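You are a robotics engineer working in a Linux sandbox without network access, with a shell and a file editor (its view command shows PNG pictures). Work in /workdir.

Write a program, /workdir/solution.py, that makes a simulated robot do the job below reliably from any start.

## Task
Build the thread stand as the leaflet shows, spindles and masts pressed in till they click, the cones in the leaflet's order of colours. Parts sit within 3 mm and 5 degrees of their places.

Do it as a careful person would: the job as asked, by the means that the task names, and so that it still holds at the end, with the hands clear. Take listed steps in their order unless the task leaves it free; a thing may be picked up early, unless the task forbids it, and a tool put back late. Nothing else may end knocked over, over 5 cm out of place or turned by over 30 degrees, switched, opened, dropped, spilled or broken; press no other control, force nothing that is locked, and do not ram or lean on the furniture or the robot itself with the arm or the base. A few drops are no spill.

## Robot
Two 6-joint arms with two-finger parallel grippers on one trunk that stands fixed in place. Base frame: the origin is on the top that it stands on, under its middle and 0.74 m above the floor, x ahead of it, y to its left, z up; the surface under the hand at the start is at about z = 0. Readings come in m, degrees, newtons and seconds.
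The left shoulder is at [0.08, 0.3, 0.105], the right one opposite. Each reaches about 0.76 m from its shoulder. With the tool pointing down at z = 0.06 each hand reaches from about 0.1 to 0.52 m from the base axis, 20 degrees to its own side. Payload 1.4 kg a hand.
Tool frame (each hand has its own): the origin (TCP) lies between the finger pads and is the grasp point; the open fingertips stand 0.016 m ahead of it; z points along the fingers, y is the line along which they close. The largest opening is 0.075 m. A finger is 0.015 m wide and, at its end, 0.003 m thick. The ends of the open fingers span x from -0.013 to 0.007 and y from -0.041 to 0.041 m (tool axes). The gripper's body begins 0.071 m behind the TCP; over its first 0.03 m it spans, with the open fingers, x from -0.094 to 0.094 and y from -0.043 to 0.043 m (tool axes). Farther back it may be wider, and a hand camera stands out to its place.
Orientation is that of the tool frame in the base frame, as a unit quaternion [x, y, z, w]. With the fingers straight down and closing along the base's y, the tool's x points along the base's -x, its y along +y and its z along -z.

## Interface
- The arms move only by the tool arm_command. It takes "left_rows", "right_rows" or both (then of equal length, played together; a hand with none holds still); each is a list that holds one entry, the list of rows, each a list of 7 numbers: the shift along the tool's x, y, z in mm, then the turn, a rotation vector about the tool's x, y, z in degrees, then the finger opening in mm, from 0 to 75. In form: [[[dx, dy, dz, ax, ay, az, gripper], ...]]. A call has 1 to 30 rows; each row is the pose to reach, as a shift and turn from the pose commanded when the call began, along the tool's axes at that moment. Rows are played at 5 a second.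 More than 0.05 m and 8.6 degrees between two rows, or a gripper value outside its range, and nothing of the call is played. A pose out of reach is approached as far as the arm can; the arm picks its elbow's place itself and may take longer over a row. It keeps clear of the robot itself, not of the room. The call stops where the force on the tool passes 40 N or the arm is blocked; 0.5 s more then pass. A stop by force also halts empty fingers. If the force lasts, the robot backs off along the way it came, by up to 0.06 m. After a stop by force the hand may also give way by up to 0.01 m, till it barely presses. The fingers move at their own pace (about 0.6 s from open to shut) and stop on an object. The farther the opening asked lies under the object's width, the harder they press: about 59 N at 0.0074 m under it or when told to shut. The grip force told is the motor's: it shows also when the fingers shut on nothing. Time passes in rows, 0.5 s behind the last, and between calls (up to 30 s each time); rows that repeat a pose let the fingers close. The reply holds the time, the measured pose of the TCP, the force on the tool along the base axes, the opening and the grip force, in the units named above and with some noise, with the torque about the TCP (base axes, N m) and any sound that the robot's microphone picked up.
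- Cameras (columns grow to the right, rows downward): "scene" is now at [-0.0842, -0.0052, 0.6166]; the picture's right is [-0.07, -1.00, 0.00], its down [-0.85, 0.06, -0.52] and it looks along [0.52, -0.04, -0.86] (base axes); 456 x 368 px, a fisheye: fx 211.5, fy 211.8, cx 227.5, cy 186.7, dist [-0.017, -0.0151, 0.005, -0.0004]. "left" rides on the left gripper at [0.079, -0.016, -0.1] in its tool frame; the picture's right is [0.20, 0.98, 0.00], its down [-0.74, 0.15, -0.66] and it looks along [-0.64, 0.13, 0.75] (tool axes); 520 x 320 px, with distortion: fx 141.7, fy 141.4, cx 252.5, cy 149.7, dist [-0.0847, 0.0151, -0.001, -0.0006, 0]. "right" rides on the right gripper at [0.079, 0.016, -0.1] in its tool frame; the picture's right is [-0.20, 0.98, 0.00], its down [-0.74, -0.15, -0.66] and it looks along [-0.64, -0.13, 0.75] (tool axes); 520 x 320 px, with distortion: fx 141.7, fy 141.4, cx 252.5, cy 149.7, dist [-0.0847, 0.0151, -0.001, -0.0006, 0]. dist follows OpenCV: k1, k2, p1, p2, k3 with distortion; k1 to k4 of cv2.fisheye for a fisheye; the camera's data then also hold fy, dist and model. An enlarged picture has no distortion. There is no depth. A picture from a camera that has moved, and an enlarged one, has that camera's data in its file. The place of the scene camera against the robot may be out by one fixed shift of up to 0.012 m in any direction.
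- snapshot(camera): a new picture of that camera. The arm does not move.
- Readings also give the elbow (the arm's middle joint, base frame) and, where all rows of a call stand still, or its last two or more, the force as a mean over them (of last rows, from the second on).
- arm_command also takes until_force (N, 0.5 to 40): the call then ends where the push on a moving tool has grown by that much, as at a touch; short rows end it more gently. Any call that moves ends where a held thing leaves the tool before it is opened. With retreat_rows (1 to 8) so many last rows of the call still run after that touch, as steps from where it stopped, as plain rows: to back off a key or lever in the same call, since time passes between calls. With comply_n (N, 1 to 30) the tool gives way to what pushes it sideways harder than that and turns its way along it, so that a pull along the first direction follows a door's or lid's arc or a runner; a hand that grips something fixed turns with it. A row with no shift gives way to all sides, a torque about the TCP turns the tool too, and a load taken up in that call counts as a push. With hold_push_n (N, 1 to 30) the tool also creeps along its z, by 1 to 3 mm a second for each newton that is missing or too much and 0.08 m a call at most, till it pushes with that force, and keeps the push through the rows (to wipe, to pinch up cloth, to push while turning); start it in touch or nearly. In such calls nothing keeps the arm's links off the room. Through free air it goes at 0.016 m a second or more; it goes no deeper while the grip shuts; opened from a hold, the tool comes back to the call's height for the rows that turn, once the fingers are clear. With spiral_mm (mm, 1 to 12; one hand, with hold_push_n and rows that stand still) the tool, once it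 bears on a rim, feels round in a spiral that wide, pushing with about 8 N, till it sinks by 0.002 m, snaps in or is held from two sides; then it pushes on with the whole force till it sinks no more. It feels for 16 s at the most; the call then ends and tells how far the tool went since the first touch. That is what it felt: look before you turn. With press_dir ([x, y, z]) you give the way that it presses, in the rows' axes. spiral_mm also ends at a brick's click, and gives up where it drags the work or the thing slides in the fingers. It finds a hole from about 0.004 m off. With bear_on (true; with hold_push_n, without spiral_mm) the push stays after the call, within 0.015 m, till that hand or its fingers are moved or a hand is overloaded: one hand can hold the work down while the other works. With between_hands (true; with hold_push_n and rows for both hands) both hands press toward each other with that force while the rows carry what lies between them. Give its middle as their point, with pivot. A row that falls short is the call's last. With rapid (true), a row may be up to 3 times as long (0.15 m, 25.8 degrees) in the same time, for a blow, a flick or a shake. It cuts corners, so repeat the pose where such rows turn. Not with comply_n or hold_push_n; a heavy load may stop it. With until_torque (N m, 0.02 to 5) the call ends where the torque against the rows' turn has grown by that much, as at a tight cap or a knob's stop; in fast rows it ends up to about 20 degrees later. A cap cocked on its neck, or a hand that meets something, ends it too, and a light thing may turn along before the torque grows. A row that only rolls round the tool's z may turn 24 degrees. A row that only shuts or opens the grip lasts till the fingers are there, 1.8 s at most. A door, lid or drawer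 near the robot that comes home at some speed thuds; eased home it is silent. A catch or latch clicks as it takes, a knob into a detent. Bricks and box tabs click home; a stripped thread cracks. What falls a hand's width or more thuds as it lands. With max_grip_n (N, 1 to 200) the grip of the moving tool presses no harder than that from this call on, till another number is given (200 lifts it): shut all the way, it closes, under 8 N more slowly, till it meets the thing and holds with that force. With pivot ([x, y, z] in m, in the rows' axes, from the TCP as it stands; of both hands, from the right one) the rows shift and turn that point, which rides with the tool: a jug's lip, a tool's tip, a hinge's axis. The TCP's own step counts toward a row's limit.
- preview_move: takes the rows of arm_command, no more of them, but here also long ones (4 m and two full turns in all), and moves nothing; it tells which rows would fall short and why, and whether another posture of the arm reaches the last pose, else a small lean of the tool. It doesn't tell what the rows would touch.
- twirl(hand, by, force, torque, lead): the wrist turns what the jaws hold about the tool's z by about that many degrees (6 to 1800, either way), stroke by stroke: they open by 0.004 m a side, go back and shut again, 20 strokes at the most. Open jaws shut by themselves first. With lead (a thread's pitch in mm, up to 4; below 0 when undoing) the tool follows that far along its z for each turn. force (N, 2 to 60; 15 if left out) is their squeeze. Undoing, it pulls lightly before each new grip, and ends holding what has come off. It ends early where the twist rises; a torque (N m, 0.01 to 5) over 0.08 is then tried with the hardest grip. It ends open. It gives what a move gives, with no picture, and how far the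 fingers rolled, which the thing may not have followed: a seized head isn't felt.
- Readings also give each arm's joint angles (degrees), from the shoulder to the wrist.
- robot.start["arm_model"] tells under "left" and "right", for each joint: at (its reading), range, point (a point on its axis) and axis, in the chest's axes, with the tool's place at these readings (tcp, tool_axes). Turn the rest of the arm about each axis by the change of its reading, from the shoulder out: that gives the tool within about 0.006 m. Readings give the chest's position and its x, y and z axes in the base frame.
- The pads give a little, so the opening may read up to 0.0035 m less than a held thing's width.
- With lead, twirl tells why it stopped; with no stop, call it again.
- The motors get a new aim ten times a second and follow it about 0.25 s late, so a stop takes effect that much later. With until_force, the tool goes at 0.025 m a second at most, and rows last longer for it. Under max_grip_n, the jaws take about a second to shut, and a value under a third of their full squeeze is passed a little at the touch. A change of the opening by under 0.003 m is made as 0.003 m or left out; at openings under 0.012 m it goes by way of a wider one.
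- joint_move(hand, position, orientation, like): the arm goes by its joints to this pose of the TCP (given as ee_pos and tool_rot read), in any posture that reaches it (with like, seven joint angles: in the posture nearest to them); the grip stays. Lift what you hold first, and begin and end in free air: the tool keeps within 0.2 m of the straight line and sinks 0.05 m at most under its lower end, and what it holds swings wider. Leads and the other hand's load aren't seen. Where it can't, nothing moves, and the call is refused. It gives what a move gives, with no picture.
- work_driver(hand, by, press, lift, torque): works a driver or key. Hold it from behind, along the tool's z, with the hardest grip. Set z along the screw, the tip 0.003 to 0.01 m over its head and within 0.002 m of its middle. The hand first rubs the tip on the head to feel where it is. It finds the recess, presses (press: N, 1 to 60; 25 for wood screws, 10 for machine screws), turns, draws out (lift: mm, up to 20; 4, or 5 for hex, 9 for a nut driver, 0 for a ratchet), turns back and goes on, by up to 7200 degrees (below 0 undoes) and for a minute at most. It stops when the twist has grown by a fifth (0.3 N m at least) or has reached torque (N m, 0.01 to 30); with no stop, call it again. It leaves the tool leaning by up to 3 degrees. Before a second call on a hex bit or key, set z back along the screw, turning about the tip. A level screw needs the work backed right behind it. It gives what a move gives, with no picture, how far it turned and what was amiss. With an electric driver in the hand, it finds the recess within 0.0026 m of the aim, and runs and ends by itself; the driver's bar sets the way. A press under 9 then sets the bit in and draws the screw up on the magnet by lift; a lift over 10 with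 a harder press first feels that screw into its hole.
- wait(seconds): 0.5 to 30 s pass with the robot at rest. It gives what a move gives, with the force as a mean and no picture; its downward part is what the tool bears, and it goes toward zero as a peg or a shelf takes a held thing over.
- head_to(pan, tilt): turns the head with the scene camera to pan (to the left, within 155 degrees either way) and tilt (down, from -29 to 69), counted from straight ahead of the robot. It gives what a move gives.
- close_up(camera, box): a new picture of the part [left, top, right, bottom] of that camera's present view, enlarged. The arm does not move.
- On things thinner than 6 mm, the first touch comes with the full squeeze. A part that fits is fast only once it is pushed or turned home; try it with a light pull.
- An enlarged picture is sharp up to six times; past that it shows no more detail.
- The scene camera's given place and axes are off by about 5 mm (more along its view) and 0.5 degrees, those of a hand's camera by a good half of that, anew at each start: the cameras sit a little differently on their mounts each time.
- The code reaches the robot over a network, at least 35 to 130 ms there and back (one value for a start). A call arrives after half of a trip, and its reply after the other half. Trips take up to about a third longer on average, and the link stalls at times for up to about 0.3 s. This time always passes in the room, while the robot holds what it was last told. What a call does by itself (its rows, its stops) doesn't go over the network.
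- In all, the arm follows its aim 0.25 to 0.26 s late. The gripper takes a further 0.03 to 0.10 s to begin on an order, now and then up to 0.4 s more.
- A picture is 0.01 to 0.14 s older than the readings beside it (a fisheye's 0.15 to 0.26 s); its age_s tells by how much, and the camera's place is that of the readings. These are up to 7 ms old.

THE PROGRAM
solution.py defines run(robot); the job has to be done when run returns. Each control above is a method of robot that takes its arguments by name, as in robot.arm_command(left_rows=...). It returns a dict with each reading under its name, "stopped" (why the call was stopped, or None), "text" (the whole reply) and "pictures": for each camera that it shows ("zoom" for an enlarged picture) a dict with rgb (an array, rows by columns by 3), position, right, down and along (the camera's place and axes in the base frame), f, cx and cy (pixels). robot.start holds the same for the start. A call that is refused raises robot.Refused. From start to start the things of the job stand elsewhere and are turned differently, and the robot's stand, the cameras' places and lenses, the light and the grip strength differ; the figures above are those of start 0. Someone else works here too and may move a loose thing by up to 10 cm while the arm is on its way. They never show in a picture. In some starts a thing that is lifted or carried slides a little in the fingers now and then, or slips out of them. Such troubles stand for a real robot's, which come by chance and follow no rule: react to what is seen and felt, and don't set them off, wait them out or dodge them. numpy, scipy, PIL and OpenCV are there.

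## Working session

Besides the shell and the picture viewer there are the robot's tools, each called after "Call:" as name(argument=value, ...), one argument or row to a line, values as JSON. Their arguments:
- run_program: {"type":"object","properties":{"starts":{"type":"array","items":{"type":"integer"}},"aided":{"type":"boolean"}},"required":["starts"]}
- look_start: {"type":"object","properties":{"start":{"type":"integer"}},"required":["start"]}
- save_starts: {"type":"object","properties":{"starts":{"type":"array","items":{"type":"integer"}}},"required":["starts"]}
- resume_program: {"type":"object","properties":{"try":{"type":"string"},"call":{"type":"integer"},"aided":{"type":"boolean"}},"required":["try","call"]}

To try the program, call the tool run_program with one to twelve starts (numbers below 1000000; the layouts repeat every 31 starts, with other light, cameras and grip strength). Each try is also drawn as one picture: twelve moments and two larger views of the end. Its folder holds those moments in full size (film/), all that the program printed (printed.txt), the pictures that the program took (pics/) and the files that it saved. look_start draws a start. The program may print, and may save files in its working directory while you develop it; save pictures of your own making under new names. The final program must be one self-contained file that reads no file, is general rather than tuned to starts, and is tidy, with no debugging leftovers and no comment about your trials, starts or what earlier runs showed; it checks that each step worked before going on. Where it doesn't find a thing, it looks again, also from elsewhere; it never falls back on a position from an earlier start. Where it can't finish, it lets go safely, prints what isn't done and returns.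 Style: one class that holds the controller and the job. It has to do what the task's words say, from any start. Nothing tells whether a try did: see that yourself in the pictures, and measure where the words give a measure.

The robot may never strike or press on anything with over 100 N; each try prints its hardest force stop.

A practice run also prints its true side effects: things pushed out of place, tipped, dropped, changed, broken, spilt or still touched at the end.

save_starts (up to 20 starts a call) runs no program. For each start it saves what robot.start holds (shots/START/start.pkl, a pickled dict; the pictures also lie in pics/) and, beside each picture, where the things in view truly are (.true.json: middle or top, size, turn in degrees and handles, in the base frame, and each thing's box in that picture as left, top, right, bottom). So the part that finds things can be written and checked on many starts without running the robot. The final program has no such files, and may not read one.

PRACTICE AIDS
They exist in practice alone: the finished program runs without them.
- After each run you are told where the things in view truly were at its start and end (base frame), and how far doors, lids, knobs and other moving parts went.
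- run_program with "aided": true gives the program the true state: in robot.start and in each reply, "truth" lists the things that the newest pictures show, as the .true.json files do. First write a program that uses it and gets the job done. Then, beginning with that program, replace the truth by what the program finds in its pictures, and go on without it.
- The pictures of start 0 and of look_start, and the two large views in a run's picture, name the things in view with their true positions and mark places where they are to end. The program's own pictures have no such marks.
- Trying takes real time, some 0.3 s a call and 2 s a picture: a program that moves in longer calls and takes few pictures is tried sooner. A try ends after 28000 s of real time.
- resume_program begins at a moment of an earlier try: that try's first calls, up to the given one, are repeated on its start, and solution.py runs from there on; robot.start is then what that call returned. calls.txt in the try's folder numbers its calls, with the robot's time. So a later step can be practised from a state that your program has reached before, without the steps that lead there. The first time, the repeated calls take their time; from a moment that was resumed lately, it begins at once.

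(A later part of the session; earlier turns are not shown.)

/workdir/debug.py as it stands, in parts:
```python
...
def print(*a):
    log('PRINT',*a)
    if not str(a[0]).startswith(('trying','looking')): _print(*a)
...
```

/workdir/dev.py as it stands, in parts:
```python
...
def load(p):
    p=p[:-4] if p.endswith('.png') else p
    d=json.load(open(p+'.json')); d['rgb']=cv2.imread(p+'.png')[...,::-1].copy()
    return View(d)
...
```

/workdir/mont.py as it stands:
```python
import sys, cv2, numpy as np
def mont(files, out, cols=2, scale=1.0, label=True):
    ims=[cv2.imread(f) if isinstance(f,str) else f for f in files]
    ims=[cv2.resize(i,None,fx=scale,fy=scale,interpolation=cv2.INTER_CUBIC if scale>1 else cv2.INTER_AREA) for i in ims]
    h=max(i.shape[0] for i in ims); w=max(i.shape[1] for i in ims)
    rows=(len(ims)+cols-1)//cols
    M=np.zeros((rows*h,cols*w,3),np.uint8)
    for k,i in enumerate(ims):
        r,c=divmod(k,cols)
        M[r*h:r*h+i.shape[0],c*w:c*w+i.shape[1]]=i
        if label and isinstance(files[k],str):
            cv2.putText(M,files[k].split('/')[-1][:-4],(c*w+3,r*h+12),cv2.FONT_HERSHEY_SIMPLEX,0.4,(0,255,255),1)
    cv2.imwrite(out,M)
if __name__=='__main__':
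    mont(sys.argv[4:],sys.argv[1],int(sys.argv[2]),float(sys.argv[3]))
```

```bash
cd /workdir && cat src/20_view.py src/40_shapes.py src/50_fit.py src/55_find.py
```

```text
# ---------------------------------------------------------------- pictures

class View:
    """A picture with its camera. The pose T has the picture's right, down and along as its axes."""

    def __init__(self, data, T=None, white=None):
        self.data, self.white = data, white
        self.cover, self.maps = [], {}
        self.rgb = np.ascontiguousarray(data['rgb'][..., :3])
        self.h, self.w = self.rgb.shape[:2]
        self.T = camera_pose(data) if T is None else T
        self.f = np.array([data['f'], data.get('fy', data['f'])], float)
        self.c = np.array([data['cx'], data['cy']], float)
        self.dist = None if data.get('dist') is None else np.asarray(data['dist'], float)
        self.fisheye = data.get('model') == 'fisheye'

    @property
    def eye(self):
        return self.T[:3, 3]

    def moved(self, T):
        return View(self.data, T, self.white)

    def project(self, P):
        q = (np.asarray(P, float) - self.eye) @ self.T[:3, :3]
        z = np.maximum(q[..., 2:], 1e-4)
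        n = q[..., :2] / z
        if self.dist is not None:
            r2 = (n * n).sum(-1, keepdims=True)
            k = self.dist
            if self.fisheye:
                r = np.sqrt(r2) + 1e-12
                t = np.arctan(r)
                n = n / r * t * (1 + k[0] * t ** 2 + k[1] * t ** 4 + k[2] * t ** 6 + k[3] * t ** 8)
            else:
                x, y = n[..., :1], n[..., 1:]
                skew = np.concatenate([2 * k[2] * x * y + k[3] * (r2 + 2 * x * x),
                                       k[2] * (r2 + 2 * y * y) + 2 * k[3] * x * y], -1)
                n = n * (1 + k[0] * r2 + k[1] * r2 ** 2 + k[4] * r2 ** 3) + skew
        return n * self.f + self.c

    def rays(self, uv):
        uv = np.asarray(uv, float)
        n = (uv - self.c) / self.f
        if self.dist is not None:
            flat, K = n.reshape(-1, 1, 2), np.eye(3)
            if self.fisheye:
                n = cv2.fisheye.undistortPoints(flat, K, self.dist)
            else:
                n = cv2.undistortPointsIter(flat, K, self.dist, None, None, (cv2.TERM_CRITERIA_COUNT, 30, 0))
            n = n.reshape(uv.shape)
        d = np.concatenate([n, np.ones_like(n[..., :1])], -1) @ self.T[:3, :3].T
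        return d / np.linalg.norm(d, axis=-1, keepdims=True)

    def on_plane(self, uv, point, normal=UP):
        d = self.rays(uv)
        return self.eye + d * (((np.asarray(point) - self.eye) @ normal) / (d @ normal))[..., None]

    def at_height(self, uv, z):
        return self.on_plane(uv, [0, 0, z])

    def shows(self, P, margin=2):
        uv = self.project(P)
        ahead = (np.asarray(P, float) - self.eye) @ self.T[:3, 2] > 0.01
        return ahead & (uv >= margin).all(-1) & (uv[..., 0] < self.w - 1 - margin) & (uv[..., 1] < self.h - 1 - margin)

    def pixel_size(self, P):
        """Metres that one pixel spans at this point."""
        return float((np.asarray(P) - self.eye) @ self.T[:3, 2] / self.f[0])

    def sample(self, P, image=None):
        """Colours at a grid of points in the room."""
        return sample(self.rgb if image is None else image, self.project(P))


def camera_pose(data):
    u, _, vt = np.linalg.svd(np.array([data['right'], data['down'], data['along']], float).T)
    return pose(data['position'], u @ vt)


def sample(image, uv):
    uv = np.asarray(uv, np.float32)
    flat = uv.reshape(-1, uv.shape[-2] if uv.ndim > 1 else 1, 2)
    out = cv2.remap(image.astype(np.float32), flat, None, cv2.INTER_LINEAR, borderMode=cv2.BORDER_REPLICATE)
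    return out.reshape(uv.shape[:-1] + image.shape[2:])


# ---------------------------------------------------------------- solids

def corner_distance(a, b):
    """The signed distance from a solid, given those from two of its faces that meet squarely."""
    return np.sqrt(np.maximum(a, 0) ** 2 + np.maximum(b, 0) ** 2) + np.minimum(np.maximum(a, b), 0)


class Round:
    """A cone's frustum round the z axis."""

    def __init__(self, z0, r0, z1, r1):
        self.z0, self.r0, self.z1, self.r1 = z0, r0, z1, r1
        self.corners = np.vstack([self.ring(z0, r0, 40), self.ring(z1, r1, 40)])

    @staticmethod
    def ring(z, r, n):
        a = np.arange(n) * 2 * np.pi / n
        return np.c_[r * np.cos(a), r * np.sin(a), np.full(n, z)]

    def distance(self, p):
        x, y, z = p[..., 0], p[..., 1], p[..., 2]
        side = np.sqrt(x * x + y * y) - np.interp(z, (self.z0, self.z1), (self.r0, self.r1))
        return corner_distance(side, np.maximum(self.z0 - z, z - self.z1))

    def surface(self, step):
        t = np.linspace(0, 1, int((self.z1 - self.z0) / step) + 2)
        return np.vstack([self.ring(z, r, int(6.3 * r / step) + 3)
                          for z, r in zip(self.z0 + t * (self.z1 - self.z0), self.r0 + t * (self.r1 - self.r0))])


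class Block:
    """A box, given by its spans along x, y and z. With `end` its section changes along z to those spans."""

    def __init__(self, x, y, z, end=None):
        self.low, self.high = np.array([x, y, z], float).T
        self.corners = np.array([[a, b, c] for c, (xs, ys) in zip(z, ((x, y), end or (x, y))) for a in xs for b in ys])

    def distance(self, p):
        x, y, z = (np.maximum(self.low[k] - p[..., k], p[..., k] - self.high[k]) for k in range(3))
        return corner_distance(corner_distance(x, y), z)

    def surface(self, step):
        points = self.corners.reshape(2, 2, 2, 3)
        for axis in range(3):
            a, b = np.take(points, [0], axis), np.take(points, [1], axis)
            count = int(np.linalg.norm(b - a, axis=-1).max() / step) + 2
            points = np.concatenate([a + t * (b - a) for t in np.linspace(0, 1, count)], axis)
        outer = np.ones(points.shape[:3], bool)
        outer[1:-1, 1:-1, 1:-1] = False
        return points[outer]


def lathe(*profile):
    """Frusta through a profile of (height, radius) in mm."""
    return [Round(*np.array([*a, *b]) / 1000) for a, b in zip(profile, profile[1:]) if b[0] > a[0]]


class Thing:
    """Convex solids at a pose. A part's frame has its origin in the middle of its foot, and z up."""

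    def __init__(self, kind, T, solids=None, colour=None):
        self.kind, self.T = kind, T
        self.match, self.seen = 0.0, 0.0
        self.solids = SHAPES[kind] if solids is None else solids
        self.colour = colour or COLOUR_OF.get(kind)
        self.corners = np.vstack([s.corners for s in self.solids])
        self.middle = (self.corners.min(0) + self.corners.max(0)) / 2
        self.centre = apply(T, self.middle)
        self.radius = np.linalg.norm(self.corners - self.middle, axis=1).max()
        self.height = self.corners[:, 2].max()
        self.outline = apply(T, self.corners)
        self.box = np.array([self.outline.min(0), self.outline.max(0)])

    def at(self, T):
        return Thing(self.kind, T, self.solids, self.colour)

    @property
    def lean(self):
        return angle_between(self.T[:3, 2], UP)

    def distance(self, P):
        p = (P - self.T[:3, 3]) @ self.T[:3, :3]
        return np.min([s.distance(p) for s in self.solids], axis=0)

    def surface(self, step):
        return np.vstack([s.surface(step) for s in self.solids])

    def points(self, step=0.02):
        """Points all over it, in the room."""
        return apply(self.T, self.surface(step))

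    def turned(self, axis, degrees):
        """The thing turned about its middle, round an axis of its own."""
        return self.at(self.T @ pose(self.middle, turn(axis, degrees)) @ pose(-self.middle))


SHAPES = {
    'spindle': lathe((0, 1.2), (3, 3), (98, 3), (101, 1.2)),
    'mast': lathe((0, 2), (3, 4), (16, 4), (16, 5.5), (150, 5.5), (150, 2.7), (164, 2.7), (168, 1)),
    'holder': lathe((0, 20.6), (4, 20.6), (4, 14), (50, 8.3)),
    'cone': lathe((0, 16.5), (8, 16), (8, 22), (86, 15.7), (86, 6.5), (95, 5.7)),
    'bar': [Block((-0.011, 0.011), (-0.168, 0.168), (0, 0.012))],
    'base': [Block((-0.066, BASE_BACK), (-BASE_HALF, BASE_HALF), (MAT_Z - BASE_Z, 0))],
    'rack': [Block((-0.149, 0.149), (-0.03, 0.03), (0, 0.032))],
}
COLOUR_OF = {'spindle': 'steel', 'mast': 'steel', 'holder': 'black', 'bar': 'navy', 'rack': 'wood'}


def hand_solids(hand, width):
    """The gripper in its tool frame: two fingers of three pieces each, then the body and the camera."""
    solids = []
    for s in (1, -1):
        def section(back, thickness):
            return (-back, 0.005), tuple(sorted([s * width / 2, s * (width / 2 + thickness)]))
        solids += [Block(*section(0.049, 0.010), (-0.02, 0.016), section(0.010, 0.003)),
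                   Block(*section(0.090, 0.028), (-0.05, -0.02), section(0.049, 0.010)),
                   Block(*section(0.090, 0.028), (-0.071, -0.05))]
    lens = -0.017 * SIDE[hand]
    return solids + [Block((-0.094, 0.008), (-0.048, 0.048), (-0.092, -0.071)),
                     Block((-0.076, -0.012), (-0.032, 0.032), (-0.19, -0.092)),
                     Block((-0.015, 0.075), (-0.007 + min(lens, 0), 0.007 + max(lens, 0)), (-0.125, -0.102)),
                     Block((0.069, 0.103), (lens - 0.015, lens + 0.015), (-0.122, -0.088))]


def link(a, b, radius):
    """A rod from point a to point b."""
    length = np.linalg.norm(b - a)
    return Thing('robot', pose(a, swing(UP, b - a)), [Round(-radius / 2, radius, length + radius / 2, radius)])


def arm_links(hand, q):
    points = arm_chain(hand, q)[1]
    foot = Thing('robot', pose(points[0] * [1, 1, 0]), [Block((-0.045, 0.045), (-0.11, 0.11), (0, 0.018)),
                                                        Round(0, 0.065, 0.13, 0.065)])
    elbow = points[2] + 0.03 * unit(points[2] - points[1])
    return [foot, link(points[1], elbow, 0.068), link(points[2], points[3], 0.06), link(points[3], points[4], 0.045)]


HEAD_POST = [Thing('robot', np.eye(4), [Round(0, 0.058, 0.05, 0.05)]), link(np.zeros(3), np.array([-0.09, 0, 0.4]), 0.028)]


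# ---------------------------------------------------------------- fitting solids to pictures

THREADS = ('red', 'yellow', 'blue', 'white', 'green')


def above(x, limit, width):
    return np.clip(0.5 + (x - limit) / (2 * width), 0, 1)


def likeness(view, colour):
    """For each pixel, how well it agrees with a colour (0 to 1)."""
    if colour not in view.maps:
        n = np.log((cv2.GaussianBlur(view.rgb.astype(np.float32), (0, 0), 1.0) + 3) / (np.float32(view.white) + 3))
        a, b, light = n[..., 0] - n[..., 1], n[..., 2] - n[..., 1], n.max(-1)
        tests = {'red': [(a + b, 0.25, 0.1), (a, 0.3, 0.08)],
                 'yellow': [(-a - b, 0.22, 0.08), (a, 0.04, 0.05), (-b, 0.38, 0.08)],
                 'green': [(-a, -0.02, 0.05), (-b, 0.2, 0.08)],
                 'blue': [(a + b, 0.27, 0.06), (b, 0.3, 0.08)],
                 'navy': [(-a - b, -0.33, 0.05), (b - a, 0.22, 0.08)],
                 'white': [(a - b, -0.2, 0.05), (b - a, -0.15, 0.05), (-abs(a + b), -0.15, 0.05), (light, -1.0, 0.1)],
                 'black': [(a - b, -0.22, 0.06), (b - a, -0.17, 0.06), (-abs(a + b), -0.2, 0.06), (-light, 0.85, 0.2)],
                 'wood': [(a, 0.195, 0.025), (-b, 0.2, 0.04), (b, -0.55, 0.05)]}
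        view.maps[colour] = np.min([above(*test) for test in tests[colour]], axis=0).astype(np.float32)
    return view.maps[colour]


def silhouette(view, things, grow=0.0):
    mask = np.zeros((view.h, view.w), np.uint8)
    for thing in things:
        for solid in thing.solids:
            p = apply(inverse(view.T) @ thing.T, solid.corners)
            if p[:, 2].max() > 0.02:
                uv = p[:, :2] / np.maximum(p[:, 2:], 0.01) * view.f + view.c
                hull = cv2.convexHull(np.round(uv * 4).astype(np.int32))
                cv2.fillConvexPoly(mask, hull, 1, shift=2)
    return cv2.dilate(mask, disc(grow)) if grow else mask


def hidden(view, thing, others):
    """The pixels where the robot or other things may stand before this one."""
    toward = (view.eye - thing.centre) * [1, 1, 0]
    before = [o for o in others if o.kind in SHAPES and o.kind not in ('base', 'rack')
              and (o.centre - thing.centre) @ toward > 0.005 * np.linalg.norm(toward)]
    return silhouette(view, view.cover + before, 0.0012 / max(view.pixel_size(thing.centre), 1e-4))


def painted(thing):
    """The solids that have the thing's colour: a cone's card tube has not."""
    return thing.solids[1:2] if thing.kind == 'cone' else thing.solids


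def contour(view, thing, count):
    """Points on the thing's outline in the picture: places in the room, pixels, outward normals."""
    starts, ends, normals = [], [], []
    for solid in painted(thing):
        P = apply(thing.T, solid.corners)
        uv = view.project(P)
        ring = cv2.convexHull(uv.astype(np.float32), returnPoints=False).ravel()
        side = uv[np.roll(ring, -1)] - uv[ring]
        starts.append(P[ring])
        ends.append(P[np.roll(ring, -1)])
        normals.append(np.c_[side[:, 1], -side[:, 0]])
    starts, ends, normals = np.vstack(starts), np.vstack(ends), np.vstack(normals)
    lengths = np.linalg.norm(normals, axis=1) + 1e-9
    share = np.r_[0, np.cumsum(lengths)]
    at = np.interp((np.arange(count) + 0.5) / count * share[-1], share, np.arange(len(share)))
    k = np.minimum(at.astype(int), len(lengths) - 1)
    P, normals = starts[k] + (at - k)[:, None] * (ends[k] - starts[k]), normals[k] / lengths[k, None]
    uv = view.project(P)
    outer = sample(silhouette(view, [thing]), (uv + 2.2 * normals)[None])[0] < 0.3
    return P[outer], uv[outer], normals[outer]


def evidence(view, thing, uv, normals, step, half, mask):
    """For each outline point and each step along its normal, how much it looks like the thing's edge."""
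    offsets = np.arange(-half - 5, half + 6) * step
    along = np.array([-2, -1, 0, 1, 2])[:, None, None, None] * np.c_[-normals[:, 1], normals[:, 0]][:, None]
    width = max(1.0, 0.0007 / view.pixel_size(thing.centre))
    at = uv[:, None] + offsets[:, None] * normals[:, None] + along * width
    image = cv2.GaussianBlur(view.rgb.astype(np.float32), (0, 0), max(0.6, 0.6 * step))
    rgb = sample(image, at).mean(0)
    change = np.linalg.norm(np.gradient(rgb, axis=1), axis=-1) / min(step, 1.0)
    level = ndimage.uniform_filter1d(rgb.mean(-1), 7, axis=1) + 25
    table = change / (ndimage.maximum_filter1d(change, 7, axis=1) + 0.035 * level)
    if thing.colour != 'steel':
        own = ndimage.uniform_filter1d(sample(likeness(view, thing.colour), at).mean(0), 5, axis=1)
        inside, outside = np.roll(own, 3, axis=1), np.roll(own, -3, axis=1)
        table = 0.55 * table * inside * (1 - 0.6 * outside) + 0.55 * (inside - outside)
    blind = (sample(mask, at[2]) > 0.2) | (at[2] < 1).any(-1) | (at[2] > [view.w - 2, view.h - 2]).any(-1)
    blind = ndimage.maximum_filter1d(blind, 3, axis=1)
    return table[:, 5:-5], ~blind[:, 5:-5]


def motions(shift, turns, axes=np.eye(3), about=None, centre=None):
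    """Rows of small motions: shifts (m) along and turns (degrees) round the axes, for `fit`."""
    rows = np.zeros((6, 6))
    rows[:3, :3], rows[3:, 3:] = (axes * shift).T, (axes * np.radians(turns)).T
    if about is not None:
        rows[3:, :3] = np.cross(rows[3:, 3:], centre - about)
    return rows[abs(rows).sum(1) > 0]


def fit(thing, views, spread, others=(), levels=3):
    """The thing where its outline lies best in the views. `spread` holds the motions of its middle that are
    likely, one deviation each. The result's `match` tells how well it fits, `seen` how much of it shows."""
    random = np.random.default_rng(0)
    masks = [hidden(view, thing, others) for view in views]
    middle = thing.T @ pose(thing.middle)
    x, half = np.zeros(len(spread)), 36

    def moved(x):
        return thing.at(nudged(middle, x @ spread) @ pose(-thing.middle))

    for width in (1.0, 0.3, 0.1)[:levels]:
        now, tables, slopes, shown, weights = moved(x), [], [], [], []
        for view, mask in zip(views, masks):
            P, uv, normals = contour(view, now, 150)
            moves = spread[:, None, :3] + np.cross(spread[:, None, 3:], P - now.centre)
            slope = ((view.project(P + 0.05 * moves) - uv) * normals).sum(-1) / 0.05
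            step = max(0.5, 3 * width * np.linalg.norm(slope, axis=0).max(initial=0) / half)
            table, visible = evidence(view, now, uv, normals, step, half, mask)
            for other in others:
                if other.kind in ('base', 'rack') and thing.colour == 'steel':
                    visible[other.distance(P) < 0] = False
            if visible[:, half].sum() < 6:
                continue
            sector = (np.arctan2(normals[:, 1], normals[:, 0]) / np.pi * 5 + 5).astype(int)
            weight = np.bincount(sector)[sector] ** -0.4
            tables.append(np.where(visible, table, 0.25 if thing.colour == 'steel' else 0.3))
            slopes.append(slope / step)
            shown.append(visible)
            weights.append(weight / weight.sum())
        if not tables:
            return now
        table, slope, weight = np.vstack(tables), np.hstack(slopes), np.concatenate(weights)
        table[:, [0, -1]] = 0
        rows = np.arange(len(table)) * table.shape[1]
        pool = np.zeros((1, len(x)))
        for size in 1.3 * width * 0.55 ** np.arange(8):
            steps = random.normal(size=(900, len(x))) * size * (random.random((900, len(x))) < 0.7)
            pool = np.vstack([pool, pool[random.integers(len(pool), size=900)] + steps])
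            at = np.clip(pool @ slope + half, 0, 2 * half - 1e-3)
            cell, flat = at.astype(int), table.ravel()
            values = flat[rows + cell] * (cell + 1 - at) + flat[rows + cell + 1] * (at - cell)
            order = np.argsort(((x + pool) ** 2).sum(1) / 2 - 60 * values @ weight)
            pool = pool[order[:24]]
        visible = np.vstack(shown)[np.arange(len(table)), np.round(at[order[0]]).astype(int)] * weight
        x = x + pool[0]
    now = moved(x)
    now.match, now.seen = values[order[0]] @ visible / (visible.sum() + 0.05), visible.sum() / len(views)
    return now


# ---------------------------------------------------------------- finding things

# The workplace, in the frame of the base as it is found: the mat, the leaflet behind it, and the room that
# the neighbours' work takes beside it.
MAT = Block((-0.17, 0.385), (-0.35, 0.365), (-BASE_Z, MAT_Z - BASE_Z))
OWN_AREA = Block((-0.34, 0.385), (-0.385, 0.57), (-BASE_Z, -BASE_Z))
LEAFLET = Block((-0.003, 0), (-0.216, 0.216), (0, 0.305))
LEAFLET_PLACE = pose([0.173, 0, MAT_Z - BASE_Z], turn([0, 1, 0], 33))
NEIGHBOURS = [(pose([0.06, -0.396, -BASE_Z], turn([0, 1, 0], 33)), Block((0, 0.1), (-0.5, 0), (0, 0.31))),
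              (np.eye(4), Block((-0.22, 0.3), (-0.9, -0.4), (-BASE_Z, 0.04))),
              (np.eye(4), Block((-0.4, 0), (0.61, 1.1), (-BASE_Z, 0.1))),
              (np.eye(4), Block((0, 0.4), (0.61, 1.1), (-BASE_Z, 0.26)))]
BAR_REST = [Block((-0.146, -0.098), (y - 0.008, y + 0.008), (MAT_Z - BASE_Z, -0.012)) for y in (-0.1, 0.1)] + [
    Block((-0.129, -0.115), (-0.1, 0.1), (MAT_Z - BASE_Z, -0.02))]
BAR_ON_REST = pose([-0.122, 0, -0.012])
RACK_SOCKETS = [(kind, np.array([0.042 * k, 0, 0.014])) for k, kind in zip(range(-3, 4), ['spindle'] * 5 + ['mast'] * 2)]
LEAFLET_CONES = np.array([[[0, y - 0.0142 * k, z - 0.0021 * k] for k in range(5)]
                          for y, z in ((-0.125, 0.212), (-0.0225, 0.074))])
RODS = ('spindle', 'mast')
LEAST_MATCH = {'spindle': 0.48, 'mast': 0.48, 'holder': 0.33, 'cone': 0.33, 'bar': 0.4, 'rack': 0.45}
LYING = {'cone': 94.6, 'holder': 105.0, 'spindle': 90.0, 'mast': 90.0}


def base_guesses(view):
    """Poses at which a pale face of the base's size may lie, the likeliest first."""
    step, xs, ys = 0.004, np.arange(0.0, 0.8, 0.004), np.arange(-0.7, 0.7, 0.004)
    light = np.log(view.sample(grid(xs, ys, BASE_Z))[..., 2] + 20)
    near = grid(*[np.arange(-0.22, 0.221, step)] * 2, BASE_Z - 0.01)
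    guesses = []
    for yaw in range(-40, 41, 8):
        gaps = SHAPES['base'][0].distance(apply(inverse(pose([0, 0, BASE_Z], turn(UP, yaw))), near))
        inside, around = gaps < -0.002, (gaps > 0.004) & (gaps < 0.03)
        score = cv2.filter2D(light, -1, np.float32(inside / inside.sum() - around / around.sum()))
        for i, j in np.argwhere((score == ndimage.maximum_filter(score, 25)) & (score > 0.05)):
            guesses.append((score[i, j], pose([xs[i], ys[j], BASE_Z], turn(UP, yaw))))
    chosen = []
    for _, T in sorted(guesses, key=lambda g: -g[0]):
        if all(gap(T, other)[0] > 0.04 for other in chosen):
            chosen.append(T)
    return chosen[:4]


def level_frame(T):
    """The nearest pose at which the base lies flat on the mat."""
    return pose([*T[:2, 3], BASE_Z], turn(UP, heading(T[:3, 0])))


def white_of(view, frame):
    """The colour in which this camera shows the base's top."""
    P = apply(frame, grid(np.linspace(-0.058, 0.04, 15), np.linspace(-0.16, 0.16, 33)))
    rgb = view.sample(P)[view.shows(P)]
    light = rgb[:, 2]
    low, high = np.percentile(light, [60, 90])
    return np.median(rgb[(light >= low) & (light <= high)], axis=0)


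def patches(view, colour, size, area, known):
    """Points in the room at which patches of a colour show, the strongest first."""
    ground = view.at_height(np.stack(np.meshgrid(np.arange(view.w), np.arange(view.h)), -1), 0.02)
    ahead = (ground - view.eye) @ view.T[:3, 2] > 0
    own = likeness(view, colour) * (ahead & (area.distance(ground) < 0.025))
    own = own * (1 - silhouette(view, view.cover + known, 2))
    pixels = size / view.pixel_size(ground[view.h // 2, view.w // 2])
    strength = cv2.GaussianBlur(own.astype(np.float32), (0, 0), float(np.clip(pixels, 1, 20)))
    peaks = np.argwhere((strength == ndimage.maximum_filter(strength, int(np.clip(3 * pixels, 3, 60)))) & (strength > 0.15))
    return [ground[i, j] for i, j in sorted(peaks, key=lambda p: -strength[p[0], p[1]])]


def resting_turns(kind, yaw):
    if kind in LYING:
        return [np.eye(3)] + [turn(UP, yaw + k) @ turn([0, 1, 0], LYING[kind]) for k in range(0, 360, 45)]
    if kind == 'bar':
        return [turn(UP, yaw + 90) @ turn([0, 1, 0], roll) for roll in (0, 90, 180, 270)]
    return [turn(UP, wrap(yaw, 180))]


def resting_spread(thing, shift):
    """How a thing at rest may lie otherwise than thought."""
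    if thing.kind == 'bar':
        along = thing.T[:3, 1]
        return motions([shift, 2 * shift, 0.006], [4, 3, 2], np.array([unit(cross(along, UP)), along, UP]).T)
    if thing.kind == 'rack':
        return motions([2.5 * shift, shift, 0], [0, 0, 2], thing.T[:3, :3])
    if thing.lean > 45:
        return motions([shift, shift, 0.002], [1.5, 1.5, 1500 * shift])
    if thing.colour == 'steel':
        return motions([0.001, 0.001, 0.0004], [3, 3, 0], about=thing.T[:3, 3], centre=thing.centre)
    return motions([shift, shift, 0.0015], [4, 4, 0] if thing.kind == 'holder' else [1, 1, 0])


def seated(found, part):
    """Whether what was found is this part in its place."""
    return (found.match > LEAST_MATCH[part.kind] and np.linalg.norm(found.centre - part.centre) < 0.004
            and angle_between(found.T[:3, 2], part.T[:3, 2]) < 5)


def coverage(view, thing, others):
    """The share of the thing's visible outline area that has its colour, and that area in pixels."""
    body = silhouette(view, [Thing(thing.kind, thing.T, painted(thing))]) > hidden(view, thing, others)
    return (likeness(view, thing.colour)[body].mean() if body.any() else 0.0), body.sum()


def eyelet_share(view, bar):
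    """How well the bar's white eyelets show where this pose has them; middling if they face away."""
    if unit(view.eye - bar.centre) @ bar.T[:3, 2] < 0.15:
        return 0.4
    rings = np.vstack([Round.ring(bar.height, 0.004, 12) + hole for hole in SPINDLE_HOLES])
    return 1 - view.sample(apply(bar.T, rings)[None], likeness(view, 'navy')).mean()


def identify(part, view, point, others, floor):
    """The part at rest where it best explains the patch of its colour near `point`; None if it doesn't."""
    alike = [o for o in others if o.colour == part.colour or o.kind == 'base' and part.colour in ('white', 'navy')]
    own = (likeness(view, part.colour) > 0.5) & (silhouette(view, view.cover + alike, 2) == 0)
    own = cv2.morphologyEx(own.astype(np.uint8), cv2.MORPH_OPEN, disc(0.0015 / view.pixel_size(point)))
    ground = view.at_height(np.argwhere(own)[:, ::-1], point[2])
    for reach in (1.2, 1.2, 1.1, 1.1, 1.1, 1.1):
        near = ground[np.linalg.norm(ground - point, axis=1) < reach * part.radius]
        if len(near) < 20:
            return None
        point = near.mean(0)
    yaw = heading(np.linalg.eigh(np.cov(near[:, :2].T))[1][:, -1])
    best = (0, None)
    for R in resting_turns(part.kind, yaw):
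        height = floor(point) - ((part.corners - part.middle) @ R.T)[:, 2].min() + (0.006 if part.kind == 'bar' else 0)
        centre = view.at_height(view.project(point), height)
        guess = part.at(pose(centre - R @ part.middle, R))
        found = fit(guess, [view], resting_spread(guess, 0.009), others, 2)
        share, area = coverage(view, found, others)
        score = found.match * (share - 0.4) * area ** 0.5 * (1.15 if found.lean < 45 else 1)
        if part.kind == 'bar':
            score *= 0.3 + eyelet_share(view, found)
        if score > best[0] and share > 0.6 and found.match > 0.38 and found.seen > 0.15:
            best = (score, found)
    return best[1]


def colour_order(view, leaflet):
    """The cones' colours from left to right in the leaflet's fourth step and in its finished stand, or None."""
    shifts = np.array([[0, y, z] for y, z in product(np.arange(-0.008, 0.0081, 0.001), repeat=2)])
    patch = np.array([[0, y, z] for y, z in product((-0.002, 0, 0.002), (-0.004, -0.002, 0, 0.002, 0.004))])
    P = apply(leaflet, LEAFLET_CONES[:, None, :, None] + shifts[:, None, None] + patch)
    votes = np.stack([view.sample(P, likeness(view, colour)).mean(-1) for colour in THREADS], -1)
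    votes[..., THREADS.index('white')] *= 0.5
    orders = np.array(list(permutations(range(5))))
    scores = votes[:, :, np.arange(5), orders].sum(-1).max(1).sum(0)
    second, best = np.argsort(scores)[-2:]
    return [THREADS[k] for k in orders[best]] if scores[best] > max(4.0, scores[second] + 0.4) else None
```

```bash
cd /workdir && ls runs; cat rep.py; grep -n "===" runs/014_start4/log.txt | cut -c1-220
```

```text
002_start0
003_start10
004_start10
005_start10
005_start18
005_start7
006_start10
006_start7
007_start10
008_start0
008_start1
008_start11
008_start12
008_start14
008_start16
008_start18
008_start2
008_start3
008_start4
008_start6
008_start8
009_start10
009_start2
010_start10
011_start10
011_start11
011_start12
011_start2
011_start7
012_start10
012_start11
012_start12
012_start2
013_start10
014_start0
014_start1
014_start10
014_start12
014_start14
014_start18
014_start19
014_start4
014_start7
"""short report of a run: python3 rep.py 014 [starts]"""
import sys,glob,re
for d in sorted(glob.glob(f'/workdir/runs/{sys.argv[1]}_start*'),key=lambda d:int(d.split('start')[-1])):
    s=d.split('start')[-1]
    if len(sys.argv)>2 and s not in sys.argv[2].split(','): continue
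    L=open(d+'/log.txt').read().split('\n'); out=[]; aims={}; last=None
    for l in L:
        if 'AIM' in l: k=l.split('AIM ')[1]; aims[k]=aims.get(k,0)+1
        elif '===' in l:
            last=l
            if re.search(r'lean (4[5-9]|[5-9]\d|1\d\d) ',l) or 'free' in l or float(re.search(r'cost ([\d.]+)',l).group(1))>9: out.append(l); last=None
        elif 'PRINT' in l and 'is built' not in l or 'Error' in l or 'TEXT' in l and ('snap' not in l or 'thud' in l) and 'reach' not in l and 'left the tool' not in l:
            if last: out.append(last); last=None
            out.append(l)
    print('---',s,'aims',{k:v for k,v in aims.items() if v>1})
    for l in out[:24]: print(re.sub(r'\s+',' ',l.replace('a free place','free').replace('trying again:','').replace('PRINT','!').replace('. ',' ').replace('.]',']').replace('=== ',''))[:175])
58:  65 ===  spindle steel -> spindle 1 0s cost 2.1 right [ 244. -345. 71.] lean 0 grip 20/82 | take 1.1 p[ 244. -345. 102.] hd -51 tilt 20 open 21 | put 0.3 p[369. 20. 96.] hd 80 tilt 20
89: 104 ===  spindle steel -> spindle 2 0s cost 0.8 right [ 286. -345. 71.] lean 0 grip 15/82 | take 0.0 p[ 286. -345. 102.] hd 1 tilt 15 open 30 | put 0.2 p[369. -38. 96.] hd 70 tilt 15
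121: 141 ===  spindle steel -> spindle 3 0s cost 0.9 right [ 328. -345. 71.] lean 0 grip 15/82 | take 0.0 p[ 328. -345. 102.] hd 1 tilt 15 open 30 | put 0.3 p[368. -96. 96.] hd 60 tilt 15
154: 184 ===  spindle steel -> spindle 4 0s cost 1.1 right [ 369. -345. 70.] lean 0 grip 20/82 | take 0.0 p[ 370. -345. 102.] hd 1 tilt 20 open 30 | put 0.3 p[ 368. -154. 96.] hd 60 tilt 20
189: 222 ===  spindle steel -> spindle 5 1s cost 2.9 right [ 411. -345. 71.] lean 0 grip 45/66 | take 0.2 p[ 412. -346. 86.] hd 10 tilt 45 open 30 | put 0.8 p[ 368. -212. 80.] hd 40 tilt 45
224: 257 ===  holder black -> holder 1 1s cost 3.6 left [460. 66. 30.] lean 0 grip 20/34 | take 0.0 p[460. 66. 39.] hd -30 tilt 20 open 47 | put 3.4 p[369. 20. 64.] hd -80 tilt 20
244: 276 ===  holder black -> holder 1 1s cost 3.7 left [438. 80. 31.] lean 0 grip 25/42 | take 0.0 p[438. 80. 48.] hd -20 tilt 25 open 45 | put 2.6 p[369. 20. 72.] hd -70 tilt 25
280: 315 ===  holder black -> holder 2 1s cost 3.8 left [484. -23. 30.] lean 3 grip 30/42 | take 0.1 p[485. -23. 47.] hd -54 tilt 28 open 45 | put 2.3 p[369. -38. 72.] hd -60 tilt 30
308: 347 ===  holder black -> holder 3 1s cost 3.8 right [ 460. -235. 30.] lean 0 grip 15/34 | take 0.0 p[ 460. -235. 39.] hd 19 tilt 15 open 47 | put 3.7 p[368. -96. 64.] hd 80 tilt 15
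347: 421 ===  holder black -> holder 4 2s cost 4.4 right [ 458. -111. 30.] lean 0 grip 15/34 | take 0.5 p[ 458. -111. 39.] hd 69 tilt 15 open 47 | put 3.9 p[ 368. -154. 64.] hd 80 tilt 15
385: 495 ===  holder black -> holder 5 1s cost 3.8 right [ 568. -396. 32.] lean 1 grip 25/42 | take 0.3 p[ 568. -395. 49.] hd 18 tilt 25 open 45 | put 2.5 p[ 368. -212. 72.] hd 20 tilt 25
417: 540 ===  cone red -> cone 1 2s cost 0.8 left [478. 237. 54.] lean 1 grip 20/66 | take 0.0 p[477. 237. 73.] hd -9 tilt 20 open 60 | put 0.5 p[369. 20. 100.] hd -60 tilt 20
448: 576 ===  cone yellow -> cone 2 3s cost 1.3 left [296. 216. 55.] lean 0 grip 25/66 | take 0.0 p[296. 216. 73.] hd -20 tilt 25 open 60 | put 0.7 p[369. -38. 100.] hd -60 tilt 25
479: 611 ===  cone white -> cone 4 2s cost 1.5 right [220. 213. 54.] lean 0 grip 30/66 | take 0.0 p[220. 213. 72.] hd 70 tilt 30 open 60 | put 0.5 p[ 368. -154. 100.] hd 50 tilt 30
511: 657 ===  cone green -> cone 5 2s cost 3.4 right [387. 251. 54.] lean 0 grip 50/70 | take 0.0 p[384. 247. 77.] hd 60 tilt 50 open 60 | put 0.9 p[ 365. -216. 105.] hd 50 tilt 50
542: 703 ===  cone blue -> a free place 26s cost 14.0 left [115. 98. 19.] lean 94 grip 60/70 | take 3.7 p[92. 99. 24.] hd -13 tilt 35 open 60 | put 6.7 p[311. 171. 76.] hd -100 tilt 60
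566: 728 ===  cone blue -> cone 3 0s cost 1.7 right [308. 163. 54.] lean 1 grip 25/66 | take 0.3 p[308. 163. 72.] hd 59 tilt 26 open 60 | put 0.8 p[368. -96. 100.] hd 70 tilt 25
597: 776 ===  mast steel -> mast 1 0s cost 1.5 right [ 453. -339. 104.] lean 4 grip 30/115 | take 0.0 p[ 453. -337. 135.] hd -18 tilt 31 open 35 | put 0.4 p[369. 59. 129.] hd 80 tilt 30
806:1264 ===  mast steel -> mast 2 0s cost 1.7 right [ 495. -346. 104.] lean 0 grip 25/135 | take 0.0 p[ 496. -346. 155.] hd -10 tilt 25 open 35 | put 0.6 p[ 368. -251. 149.] hd 40 tilt 25
865:1366 ===  bar navy -> the guide bar 1s cost 6.9 left [ 176. -165. 9.] lean 2 grip 35/14 | take 2.0 p[ 176. -101. 18.] hd -88 tilt 34 open 37 | put 1.0 p[369. -32. 178.] hd -90 tilt 35
```

```bash
cd /workdir && sed -n 597,680p runs/014_start4/log.txt | cut -c1-170 | sed 's/  */ /g'
```

```text
 776 === mast steel -> mast 1 0s cost 1.5 right [ 453. -339. 104.] lean 4 grip 30/115 | take 0.0 p[ 453. -337. 135.] hd -18 tilt 31 open 35 | put 0.4 p[369. 59. 129.] hd
 777 travel right p[ 416. -325. 199.] hd -18 tilt 31 err [-1.4 2.1 -0.5] 0.1s
 778 reg False [0. 0. 0.] 9
 780 fit mast d [ 0.4 -0.3 -0.2] [ 0. -3.7 -0. ] m 0.57 s 0.72 nv 2 c [ 447.8 -339.7 103.6] lean 5.7 
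 781 glide [ 418.2 -328.6 182.7] err [-0.9 5.9 0.8] F [2.7 0.2 1.8] w 35.5
 782 glide [ 445.8 -337.3 134.5] err [-1. 5.2 2.2] F [0.2 0.4 1.8] w 35.5
 789 settle 7 [-0.1 -1.2 0.4]
 790 fingers 9.3
 791 glide [ 445.7 -334.2 174. ] err [1.8 1.9 0.5] F [-1.9 0.5 -2.1] w 9.3
 792 travel right p[369. 59. 163.] hd 80 tilt 30 err [-3.7 3.6 0.6] 0.1s
 793 reg False [0. 0. 0.] 9
 795 fit mast d [-0.3 1.2 -1.2] [0.8 0.3 0.1] m 0.64 s 0.56 nv 2 c [365.8 63. 131.4] lean 0.9 
 796 AIM mast 1
 797 reg False [0. 0. 0.] 9
 799 fit mast d [-0.3 -0.1 0.4] [-0. 0.2 -0. ] m 0.64 s 0.56 nv 2 c [365.8 63. 131.8] lean 0.8 
 800 glide [368.6 59.5 149.5] err [-1.7 1.6 -0.5] F [3.9 3.6 1.4] w 9.3
 801 reg False [0. 0. 0.] 9
 803 fit mast d [-0. -0. -1.3] [-0.3 0.1 0. ] m 0.64 s 0.56 nv 2 c [367.2 61.6 116.2] lean 0.5 
 811 settle 8 [-0. -0.5 0.8]
 812 reg False [0. 0. 0.] 9
 814 fit mast d [0.1 0.1 1. ] [ 0.2 -0.1 -0. ] m 0.60 s 0.56 nv 2 c [368.5 60.4 118.3] lean 0.5 
 815 glide [368.5 59.4 135.8] err [-0.4 2.7 9. ] F [3.7 3.1 5.9] w 9.6
 816 glide [368.5 59.4 153.8] err [-1. 2.6 1.8] F [-3.1 -1.6 -2. ] w 9.6
 817 AIM mast 1
 818 reg False [0. 0. 0.] 9
 820 fit mast d [-0.4 -1.4 -0.8] [-0.4 0.1 0. ] m 0.57 s 0.56 nv 2 c [367. 60.9 123. ] lean 0.5 
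 821 glide [368.6 60. 150.6] err [-0.6 2.6 1.5] F [ 1. -0.2 1.3] w 9.6
 822 reg False [0. 0. 0.] 9
 824 fit mast d [0.3 0.1 1.1] [ 0. -0.2 0. ] m 0.55 s 0.56 nv 2 c [367.8 62.1 120.5] lean 0.6 
 832 settle 8 [ 3.8 -3.3 0.5]
 833 reg False [0. 0. 0.] 9
 835 fit mast d [0.3 1.1 0.2] [ 0.2 -0. 0.1] m 0.61 s 0.55 nv 2 c [365.4 63.6 117.8] lean 0.1 
 836 glide [368.4 59.2 149.3] err [-3.2 3.9 -0.1] F [-1.5 0.7 -1.4] w 9.6
 844 settle 8 [ 3.1 -1.2 2.4]
 845 reg False [0. 0. 0.] 9
 847 fit mast d [-0.1 -0.4 0.4] [-0. -0. -0.] m 0.59 s 0.56 nv 2 c [365. 61.4 116. ] lean 0.9 
 855 settle 8 [ 2.6 -2.1 -0.4]
 856 reg False [0. 0. 0.] 9
 858 fit mast d [ 0.1 0.4 -0.8] [0. 0. 0.1] m 0.63 s 0.56 nv 2 c [365.9 62.3 117.7] lean 0.5 
 866 settle 8 [ 2.7 -2.6 0.4]
 867 glide [368.4 59.2 135.7] err [-2.8 2.6 8.7] F [2.2 2.7 3.6] w 9.6
 868 glide [368.4 59.2 153.7] err [-0.7 4.2 3.2] F [-2.8 -2.1 -0.9] w 9.6
 869 AIM mast 1
 870 reg False [0. 0. 0.] 9
 872 fit mast d [ 0.2 0.3 -0.2] [ 0. -0.1 -0. ] m 0.62 s 0.56 nv 2 c [367.3 63.4 125. ] lean 0.9 
 873 glide [369.4 59.1 149.9] err [-0.7 3.9 1.5] F [-2.6 -1.8 -0.8] w 9.6
 874 reg False [0. 0. 0.] 9
 876 fit mast d [ 0.2 0.9 -0.8] [0.1 0. 0.1] m 0.57 s 0.56 nv 2 c [368.6 64. 118.7] lean 0.7 
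 877 glide [369.1 58.3 150.6] err [-4.5 1.7 -0.4] F [-3.3 -2.3 -1.9] w 9.6
 885 settle 8 [ 1.9 -2. 1.3]
 886 reg False [0. 0. 0.] 9
 888 fit mast d [-0.8 -1.4 1.4] [-0.1 0.2 0.1] m 0.62 s 0.56 nv 2 c [367.1 60.8 118.1] lean 0.5 
 896 settle 8 [ 4. -3. 0.4]
 897 reg False [0. 0. 0.] 9
 899 fit mast d [-0.1 -0.2 0.9] [-0.2 0. -0. ] m 0.60 s 0.55 nv 2 c [365.6 63.2 118.5] lean 0.7 
 900 glide [369.4 59.4 148.3] err [-3.2 3.9 -0.8] F [1.8 1.9 0.8] w 9.6
 908 settle 8 [ 2.7 -1.7 0.2]
 909 reg False [0. 0. 0.] 9
 911 fit mast d [ 0. 0.1 -0.4] [ 0.2 -0.1 -0. ] m 0.60 s 0.55 nv 2 c [366.6 61.9 117.4] lean 0.7 
 918 settle 7 [ 0.1 0.4 -0.7]
 919 glide [369.5 59.7 134.7] err [-1.8 0.3 4.7] F [2.1 2.3 3.1] w 9.6
 920 glide [369.5 59.7 152.7] err [0.5 3.7 3.1] F [-2.9 -2.6 -1.6] w 9.6
 921 AIM mast 1
 922 reg False [0. 0. 0.] 9
 924 fit mast d [ 0. -0.9 0.2] [-0.5 -0.1 0. ] m 0.58 s 0.57 nv 2 c [368.9 62.4 125.3] lean 1.2 
 925 glide [367.6 59.5 148.5] err [-0.7 3.1 -2.2] F [2.4 0.7 0.4] w 9.6
 926 reg False [0. 0. 0.] 9
 928 fit mast d [ 0.1 0.2 -1. ] [-0. 0. -0.] m 0.59 s 0.56 nv 2 c [367.1 63. 114.9] lean 0.3 
 936 settle 8 [ 1. -3.2 -2.2]
 937 reg False [0. 0. 0.] 9
 939 fit mast d [0. 0. 0.3] [ 0. -0. 0.] m 0.59 s 0.57 nv 2 c [365.5 62.7 120.5] lean 1.0 
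 947 settle 8 [ 3.1 -1.7 0.6]
 948 reg False [0. 0. 0.] 9
 950 fit mast d [ 0.3 0.9 -0.8] [ 0.3 -0.1 0.1] m 0.61 s 0.56 nv 2 c [364.9 61.6 116.6] lean 0.2 
 956 settle 6 [0.3 0.3 1.2]
 957 reg False [0. 0. 0.] 9
 959 fit mast d [-0.5 -0.9 1.6] [-0.1 0.1 -0.1] m 0.58 s 0.56 nv 2 c [366.4 58.8 118.4] lean 0.7 
 967 settle 8 [ 1. -1.7 -1.9]
 968 glide [367.5 59.8 134.4] err [-1.4 3.5 10. ] F [2. 1.5 4.4] w 9.6
 969 glide [367.5 59.8 152.4] err [-1.9 4.2 2.6] F [-1.8 -1.2 -1. ] w 9.6
 970 AIM mast 1
 971 reg False [0. 0. 0.] 9
 973 fit mast d [ 0.4 1.4 -1.5] [ 0.1 0. -0.1] m 0.63 s 0.55 nv 2 c [366. 64.4 123.1] lean 0.6 
 974 glide [368. 58.7 149.9] err [-2. 4.9 -0.2] F [-0.4 0.7 -0.2] w 9.6
```

```bash
cd /workdir && grep -n "=== " runs/012_start2/log.txt | cut -c1-200 | tail -4; for s in 0 1 4 7 10 14 18 19; do echo -n "$s: "; grep -c "reg False" runs/014_start$s/log.txt; done;  for s in 2 10 11 12; do echo -n "$s: "; grep -c "reg False" runs/012_start$s/log.txt; done
```

```text
516: 586 ===  cone green -> cone 5 2s cost 3.2 right [387. 199. 54.] lean 1 grip 45/66 | take 0.0 p[387. 199. 73.] hd 60 tilt 46 open 60 | put 1.3 p[ 369. -213. 100.] hd 61 tilt 45
548: 628 ===  mast steel -> mast 1 0s cost 1.0 right [ 457. -345. 104.] lean 0 grip 25/115 | take 0.0 p[ 457. -345. 135.] hd 2 tilt 25 open 35 | put 0.4 p[365. 58. 129.] hd 81 tilt 25
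585: 670 ===  mast steel -> mast 2 1s cost 1.7 right [ 499. -345. 104.] lean 0 grip 25/135 | take 0.0 p[ 499. -345. 155.] hd -9 tilt 25 open 35 | put 0.6 p[ 370. -252. 149.] hd 51 tilt 25
644: 738 ===  bar navy -> the guide bar 8s cost 7.1 left [212. -70. 16.] lean 2 grip 35/14 | take 0.2 p[197. -39. 25.] hd -64 tilt 34 open 46 | put 3.9 p[367. -62. 178.] hd -89 tilt 35
0: 430
1: 19
4: 59
7: 11
10: 27
14: 21
18: 27
19: 251
2: 12
10: 8
11: 10
12: 11
```

```bash
cd /workdir && cat dev.py; cat > d1.py <<'E'
import pickle,sys,numpy as np
np.set_printoptions(precision=2,suppress=True,linewidth=220,sign=' ')
D=pickle.load(open(f'runs/{sys.argv[1]}/dyn.pkl','rb')); a,b=int(sys.argv[2]),int(sys.argv[3]); prev=None
for n,h,c,q,sense,held,names,ok,F in D:
    if a<=n<=b:
        print(n,h[0],names[0][:3] if names else '','lead',c-q,'moved',q-prev[1] if prev else '', 'q',q.round(0) if n==a or names[0]!='settle' else '')
    prev=(c,q)
E
python3 d1.py 014_start4 821 866
```

```text
import glob,json,pickle,sys,os
for f in sorted(glob.glob('/workdir/src/[1-6]*.py')): exec(compile(open(f).read(),f,'exec'))
from mont import mont
np.set_printoptions(precision=4,suppress=True,linewidth=200)
def load(p):
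    p=p[:-4] if p.endswith('.png') else p
    d=json.load(open(p+'.json')); d['rgb']=cv2.imread(p+'.png')[...,::-1].copy()
    return View(d)
def save(name,im,scale=1):
    im=np.clip(im,0,255).astype(np.uint8)
    if im.ndim==3: im=im[...,::-1]
    if scale!=1: im=cv2.resize(im,None,fx=scale,fy=scale,interpolation=cv2.INTER_CUBIC)
    cv2.imwrite('/workdir/view/'+name+'.png',im)
def last(k=1): return sorted(glob.glob('/workdir/runs/*'))[-k]
def survey_log(s,run='008'):
    d=pickle.load(open(f'/workdir/runs/{run}_start{s}/log.pkl','rb'))
    t=[t for t in d['truth'] if t['name']=='stand base'][0]
    base=pose([*t['centre'][:2],0.03],turn(UP,t['yaw']+90))@pose([0.0095,0,0])
    g=sight_base(View(d['base']),base,0.04)
    return d,base,g.view.T
def draw(view,thing,im,k=1,col=(255,0,255)):
    for s in thing.solids:
        uv=(view.project(apply(thing.T,s.corners))+0.5)*k-0.5
        cv2.polylines(im,[np.round(cv2.convexHull(uv.astype(np.float32))*16).astype(np.int32)],True,col,1,cv2.LINE_AA,4)
def crop(view,things,k=4,pad=10,size=None,lines=True):
    im=cv2.resize(view.rgb,None,fx=k,fy=k,interpolation=cv2.INTER_CUBIC)
    if lines:
        for t in things: draw(view,t,im,k)
    uv=view.project(things[0].outline); lo=np.maximum((uv.min(0)-pad)*k,0).astype(int); hi=((uv.max(0)+pad)*k).astype(int)
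    return im[lo[1]:hi[1],lo[0]:hi[0],::-1].copy()
821 r gli lead [-0.68 -0.11  0.62 -0.75  0.96 -0.  ] moved [-0.01 -0.03  0.93 -1.09  0.07  0.22] q [ 46.  30.  61.  62.  17. -30.]
825 r set lead [-0.5  -0.18  0.68 -0.73  0.23  0.05] moved [ 0.36  0.07 -0.04  0.07 -0.9  -0.05] q 
826 r set lead [-0.87 -0.28  0.9  -0.83  0.98 -0.02] moved [-0.04  0.09 -0.18  0.17  0.85  0.07] q 
827 r set lead [-0.75 -0.12  0.06 -0.21  0.56 -0.09] moved [ 0.05 -0.15  0.72 -0.44 -0.14  0.08] q 
828 r set lead [-0.7  -0.28  0.24 -0.42  0.29  0.46] moved [-0.16  0.15 -0.18  0.21  0.13  0.27] q 
829 r set lead [-0.84 -0.28  0.08 -0.36  0.33 -0.32] moved [-0.09  0.    0.04 -0.07 -0.04 -0.35] q 
830 r set lead [-0.85 -0.29  0.06 -0.35  0.29 -0.18] moved [-0.1   0.02  0.02 -0.01  0.04 -0.1 ] q 
831 r set lead [-0.49 -0.86  0.01 -0.32  0.31  0.19] moved [ 0.35 -0.12  0.05 -0.03 -1.01  0.47] q 
832 r set lead [-0.69 -0.61 -0.15 -0.19  0.54 -0.4 ] moved [-0.24 -0.06  0.17 -0.13  1.43 -0.31] q 
836 r gli lead [-0.81 -0.42 -0.8   0.23  0.62 -0.58] moved [-0.07 -0.03  0.02  0.03  0.03 -0.07] q [ 46.  30.  61.  62.  17. -30.]
837 r set lead [-0.81 -0.37 -0.62  0.18  0.56 -0.26] moved [ 0.   -0.05  0.05 -0.09 -0.13 -0.01] q 
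838 r set lead [-0.89 -0.36 -0.55  0.24  0.44 -0.29] moved [ 0.03 -0.01 -0.03  0.03 -0.01  0.03] q 
839 r set lead [-0.96 -0.52 -0.33  0.19  0.39 -0.21] moved [-0.05  0.15 -0.22  0.2   0.04 -0.06] q 
840 r set lead [-1.07 -0.48  0.28 -0.25  0.34 -0.17] moved [-0.02 -0.03  0.17  0.09  0.05 -0.05] q 
841 r set lead [-0.97 -0.51 -0.18 -0.11  0.41 -0.6 ] moved [-0.21  0.02  0.3  -0.14 -0.07 -0.01] q 
842 r set lead [-1.   -1.15 -0.14 -0.21  0.37 -0.25] moved [-0.13 -0.02 -0.04  0.06  0.04 -0.62] q 
843 r set lead [-0.43 -0.54 -1.22 -0.   -0.11  0.1 ] moved [ 0.29 -0.14  0.2  -0.21 -0.68  1.16] q 
844 r set lead [-0.74 -0.55 -1.05 -0.16  0.2  -0.37] moved [ 0.6   0.02 -0.01  0.01 -0.3  -0.32] q 
848 r set lead [-0.8  -0.61 -0.7  -0.38  0.94 -0.2 ] moved [-0.3   0.06 -0.31  0.22  0.56 -0.08] q 
849 r set lead [-0.9  -0.58 -0.99 -0.22  0.46 -0.32] moved [ 0.02 -0.03  0.04 -0.16 -0.04  0.13] q 
850 r set lead [-1.02 -0.52 -0.69 -0.14  0.77 -0.3 ] moved [-0.35 -0.06  0.11 -0.09  0.54 -0.56] q 
851 r set lead [-1.08 -0.6  -0.42 -0.25  0.55 -0.28] moved [ 0.03  0.08 -0.16  0.09 -0.12  0.  ] q 
852 r set lead [-1.07 -0.62 -0.36 -0.2   0.4   0.17] moved [-0.11  0.02 -0.05 -0.05  0.03  0.5 ] q 
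853 r set lead [-0.41 -0.53 -0.54 -0.26 -0.24  0.32] moved [ 0.27 -0.09  0.18  0.07 -0.82  0.3 ] q 
854 r set lead [-0.43 -0.64 -0.52 -0.44 -0.05 -0.45] moved [ 0.29  0.12 -0.35  0.17 -0.09 -0.48] q 
855 r set lead [-0.72 -0.59 -0.57 -0.4   0.99 -0.25] moved [-0.26 -0.05  0.05 -0.04  0.54 -0.03] q 
859 r set lead [-0.77 -0.53 -0.46 -0.46  0.29  0.31] moved [ 0.09 -0.06 -0.11  0.06  0.13  0.39] q 
860 r set lead [-0.81  0.19 -0.4  -0.42  0.42  0.12] moved [-0.13  0.12 -0.06 -0.04 -0.13  0.17] q 
861 r set lead [-0.97  0.11 -0.5  -0.33  0.41  0.17] moved [-0.03 -0.08  0.1  -0.09  0.01  0.48] q 
862 r set lead [-0.88 -0.04  0.36 -0.45  0.46 -0.45] moved [-0.14  0.07  0.06  0.13 -0.05 -0.62] q 
863 r set lead [-0.92 -0.12  0.2  -0.53  0.28 -0.2 ] moved [-0.07  0.07 -0.07  0.08  0.14 -0.55] q 
864 r set lead [-0.6  -0.75 -0.16 -0.27  0.13 -0.23] moved [ 0.46 -0.2   0.28 -0.26 -0.84  0.03] q 
865 r set lead [-0.81 -0.74 -0.01 -0.25  1.03 -0.23] moved [-0.11  0.07 -0.15 -0.02  0.73 -0.  ] q 
866 r set lead [-0.81 -0.58 -0.15 -0.17  0.47  0.41] moved [ 0.03 -0.09  0.14 -0.07 -0.05  0.78] q 
```

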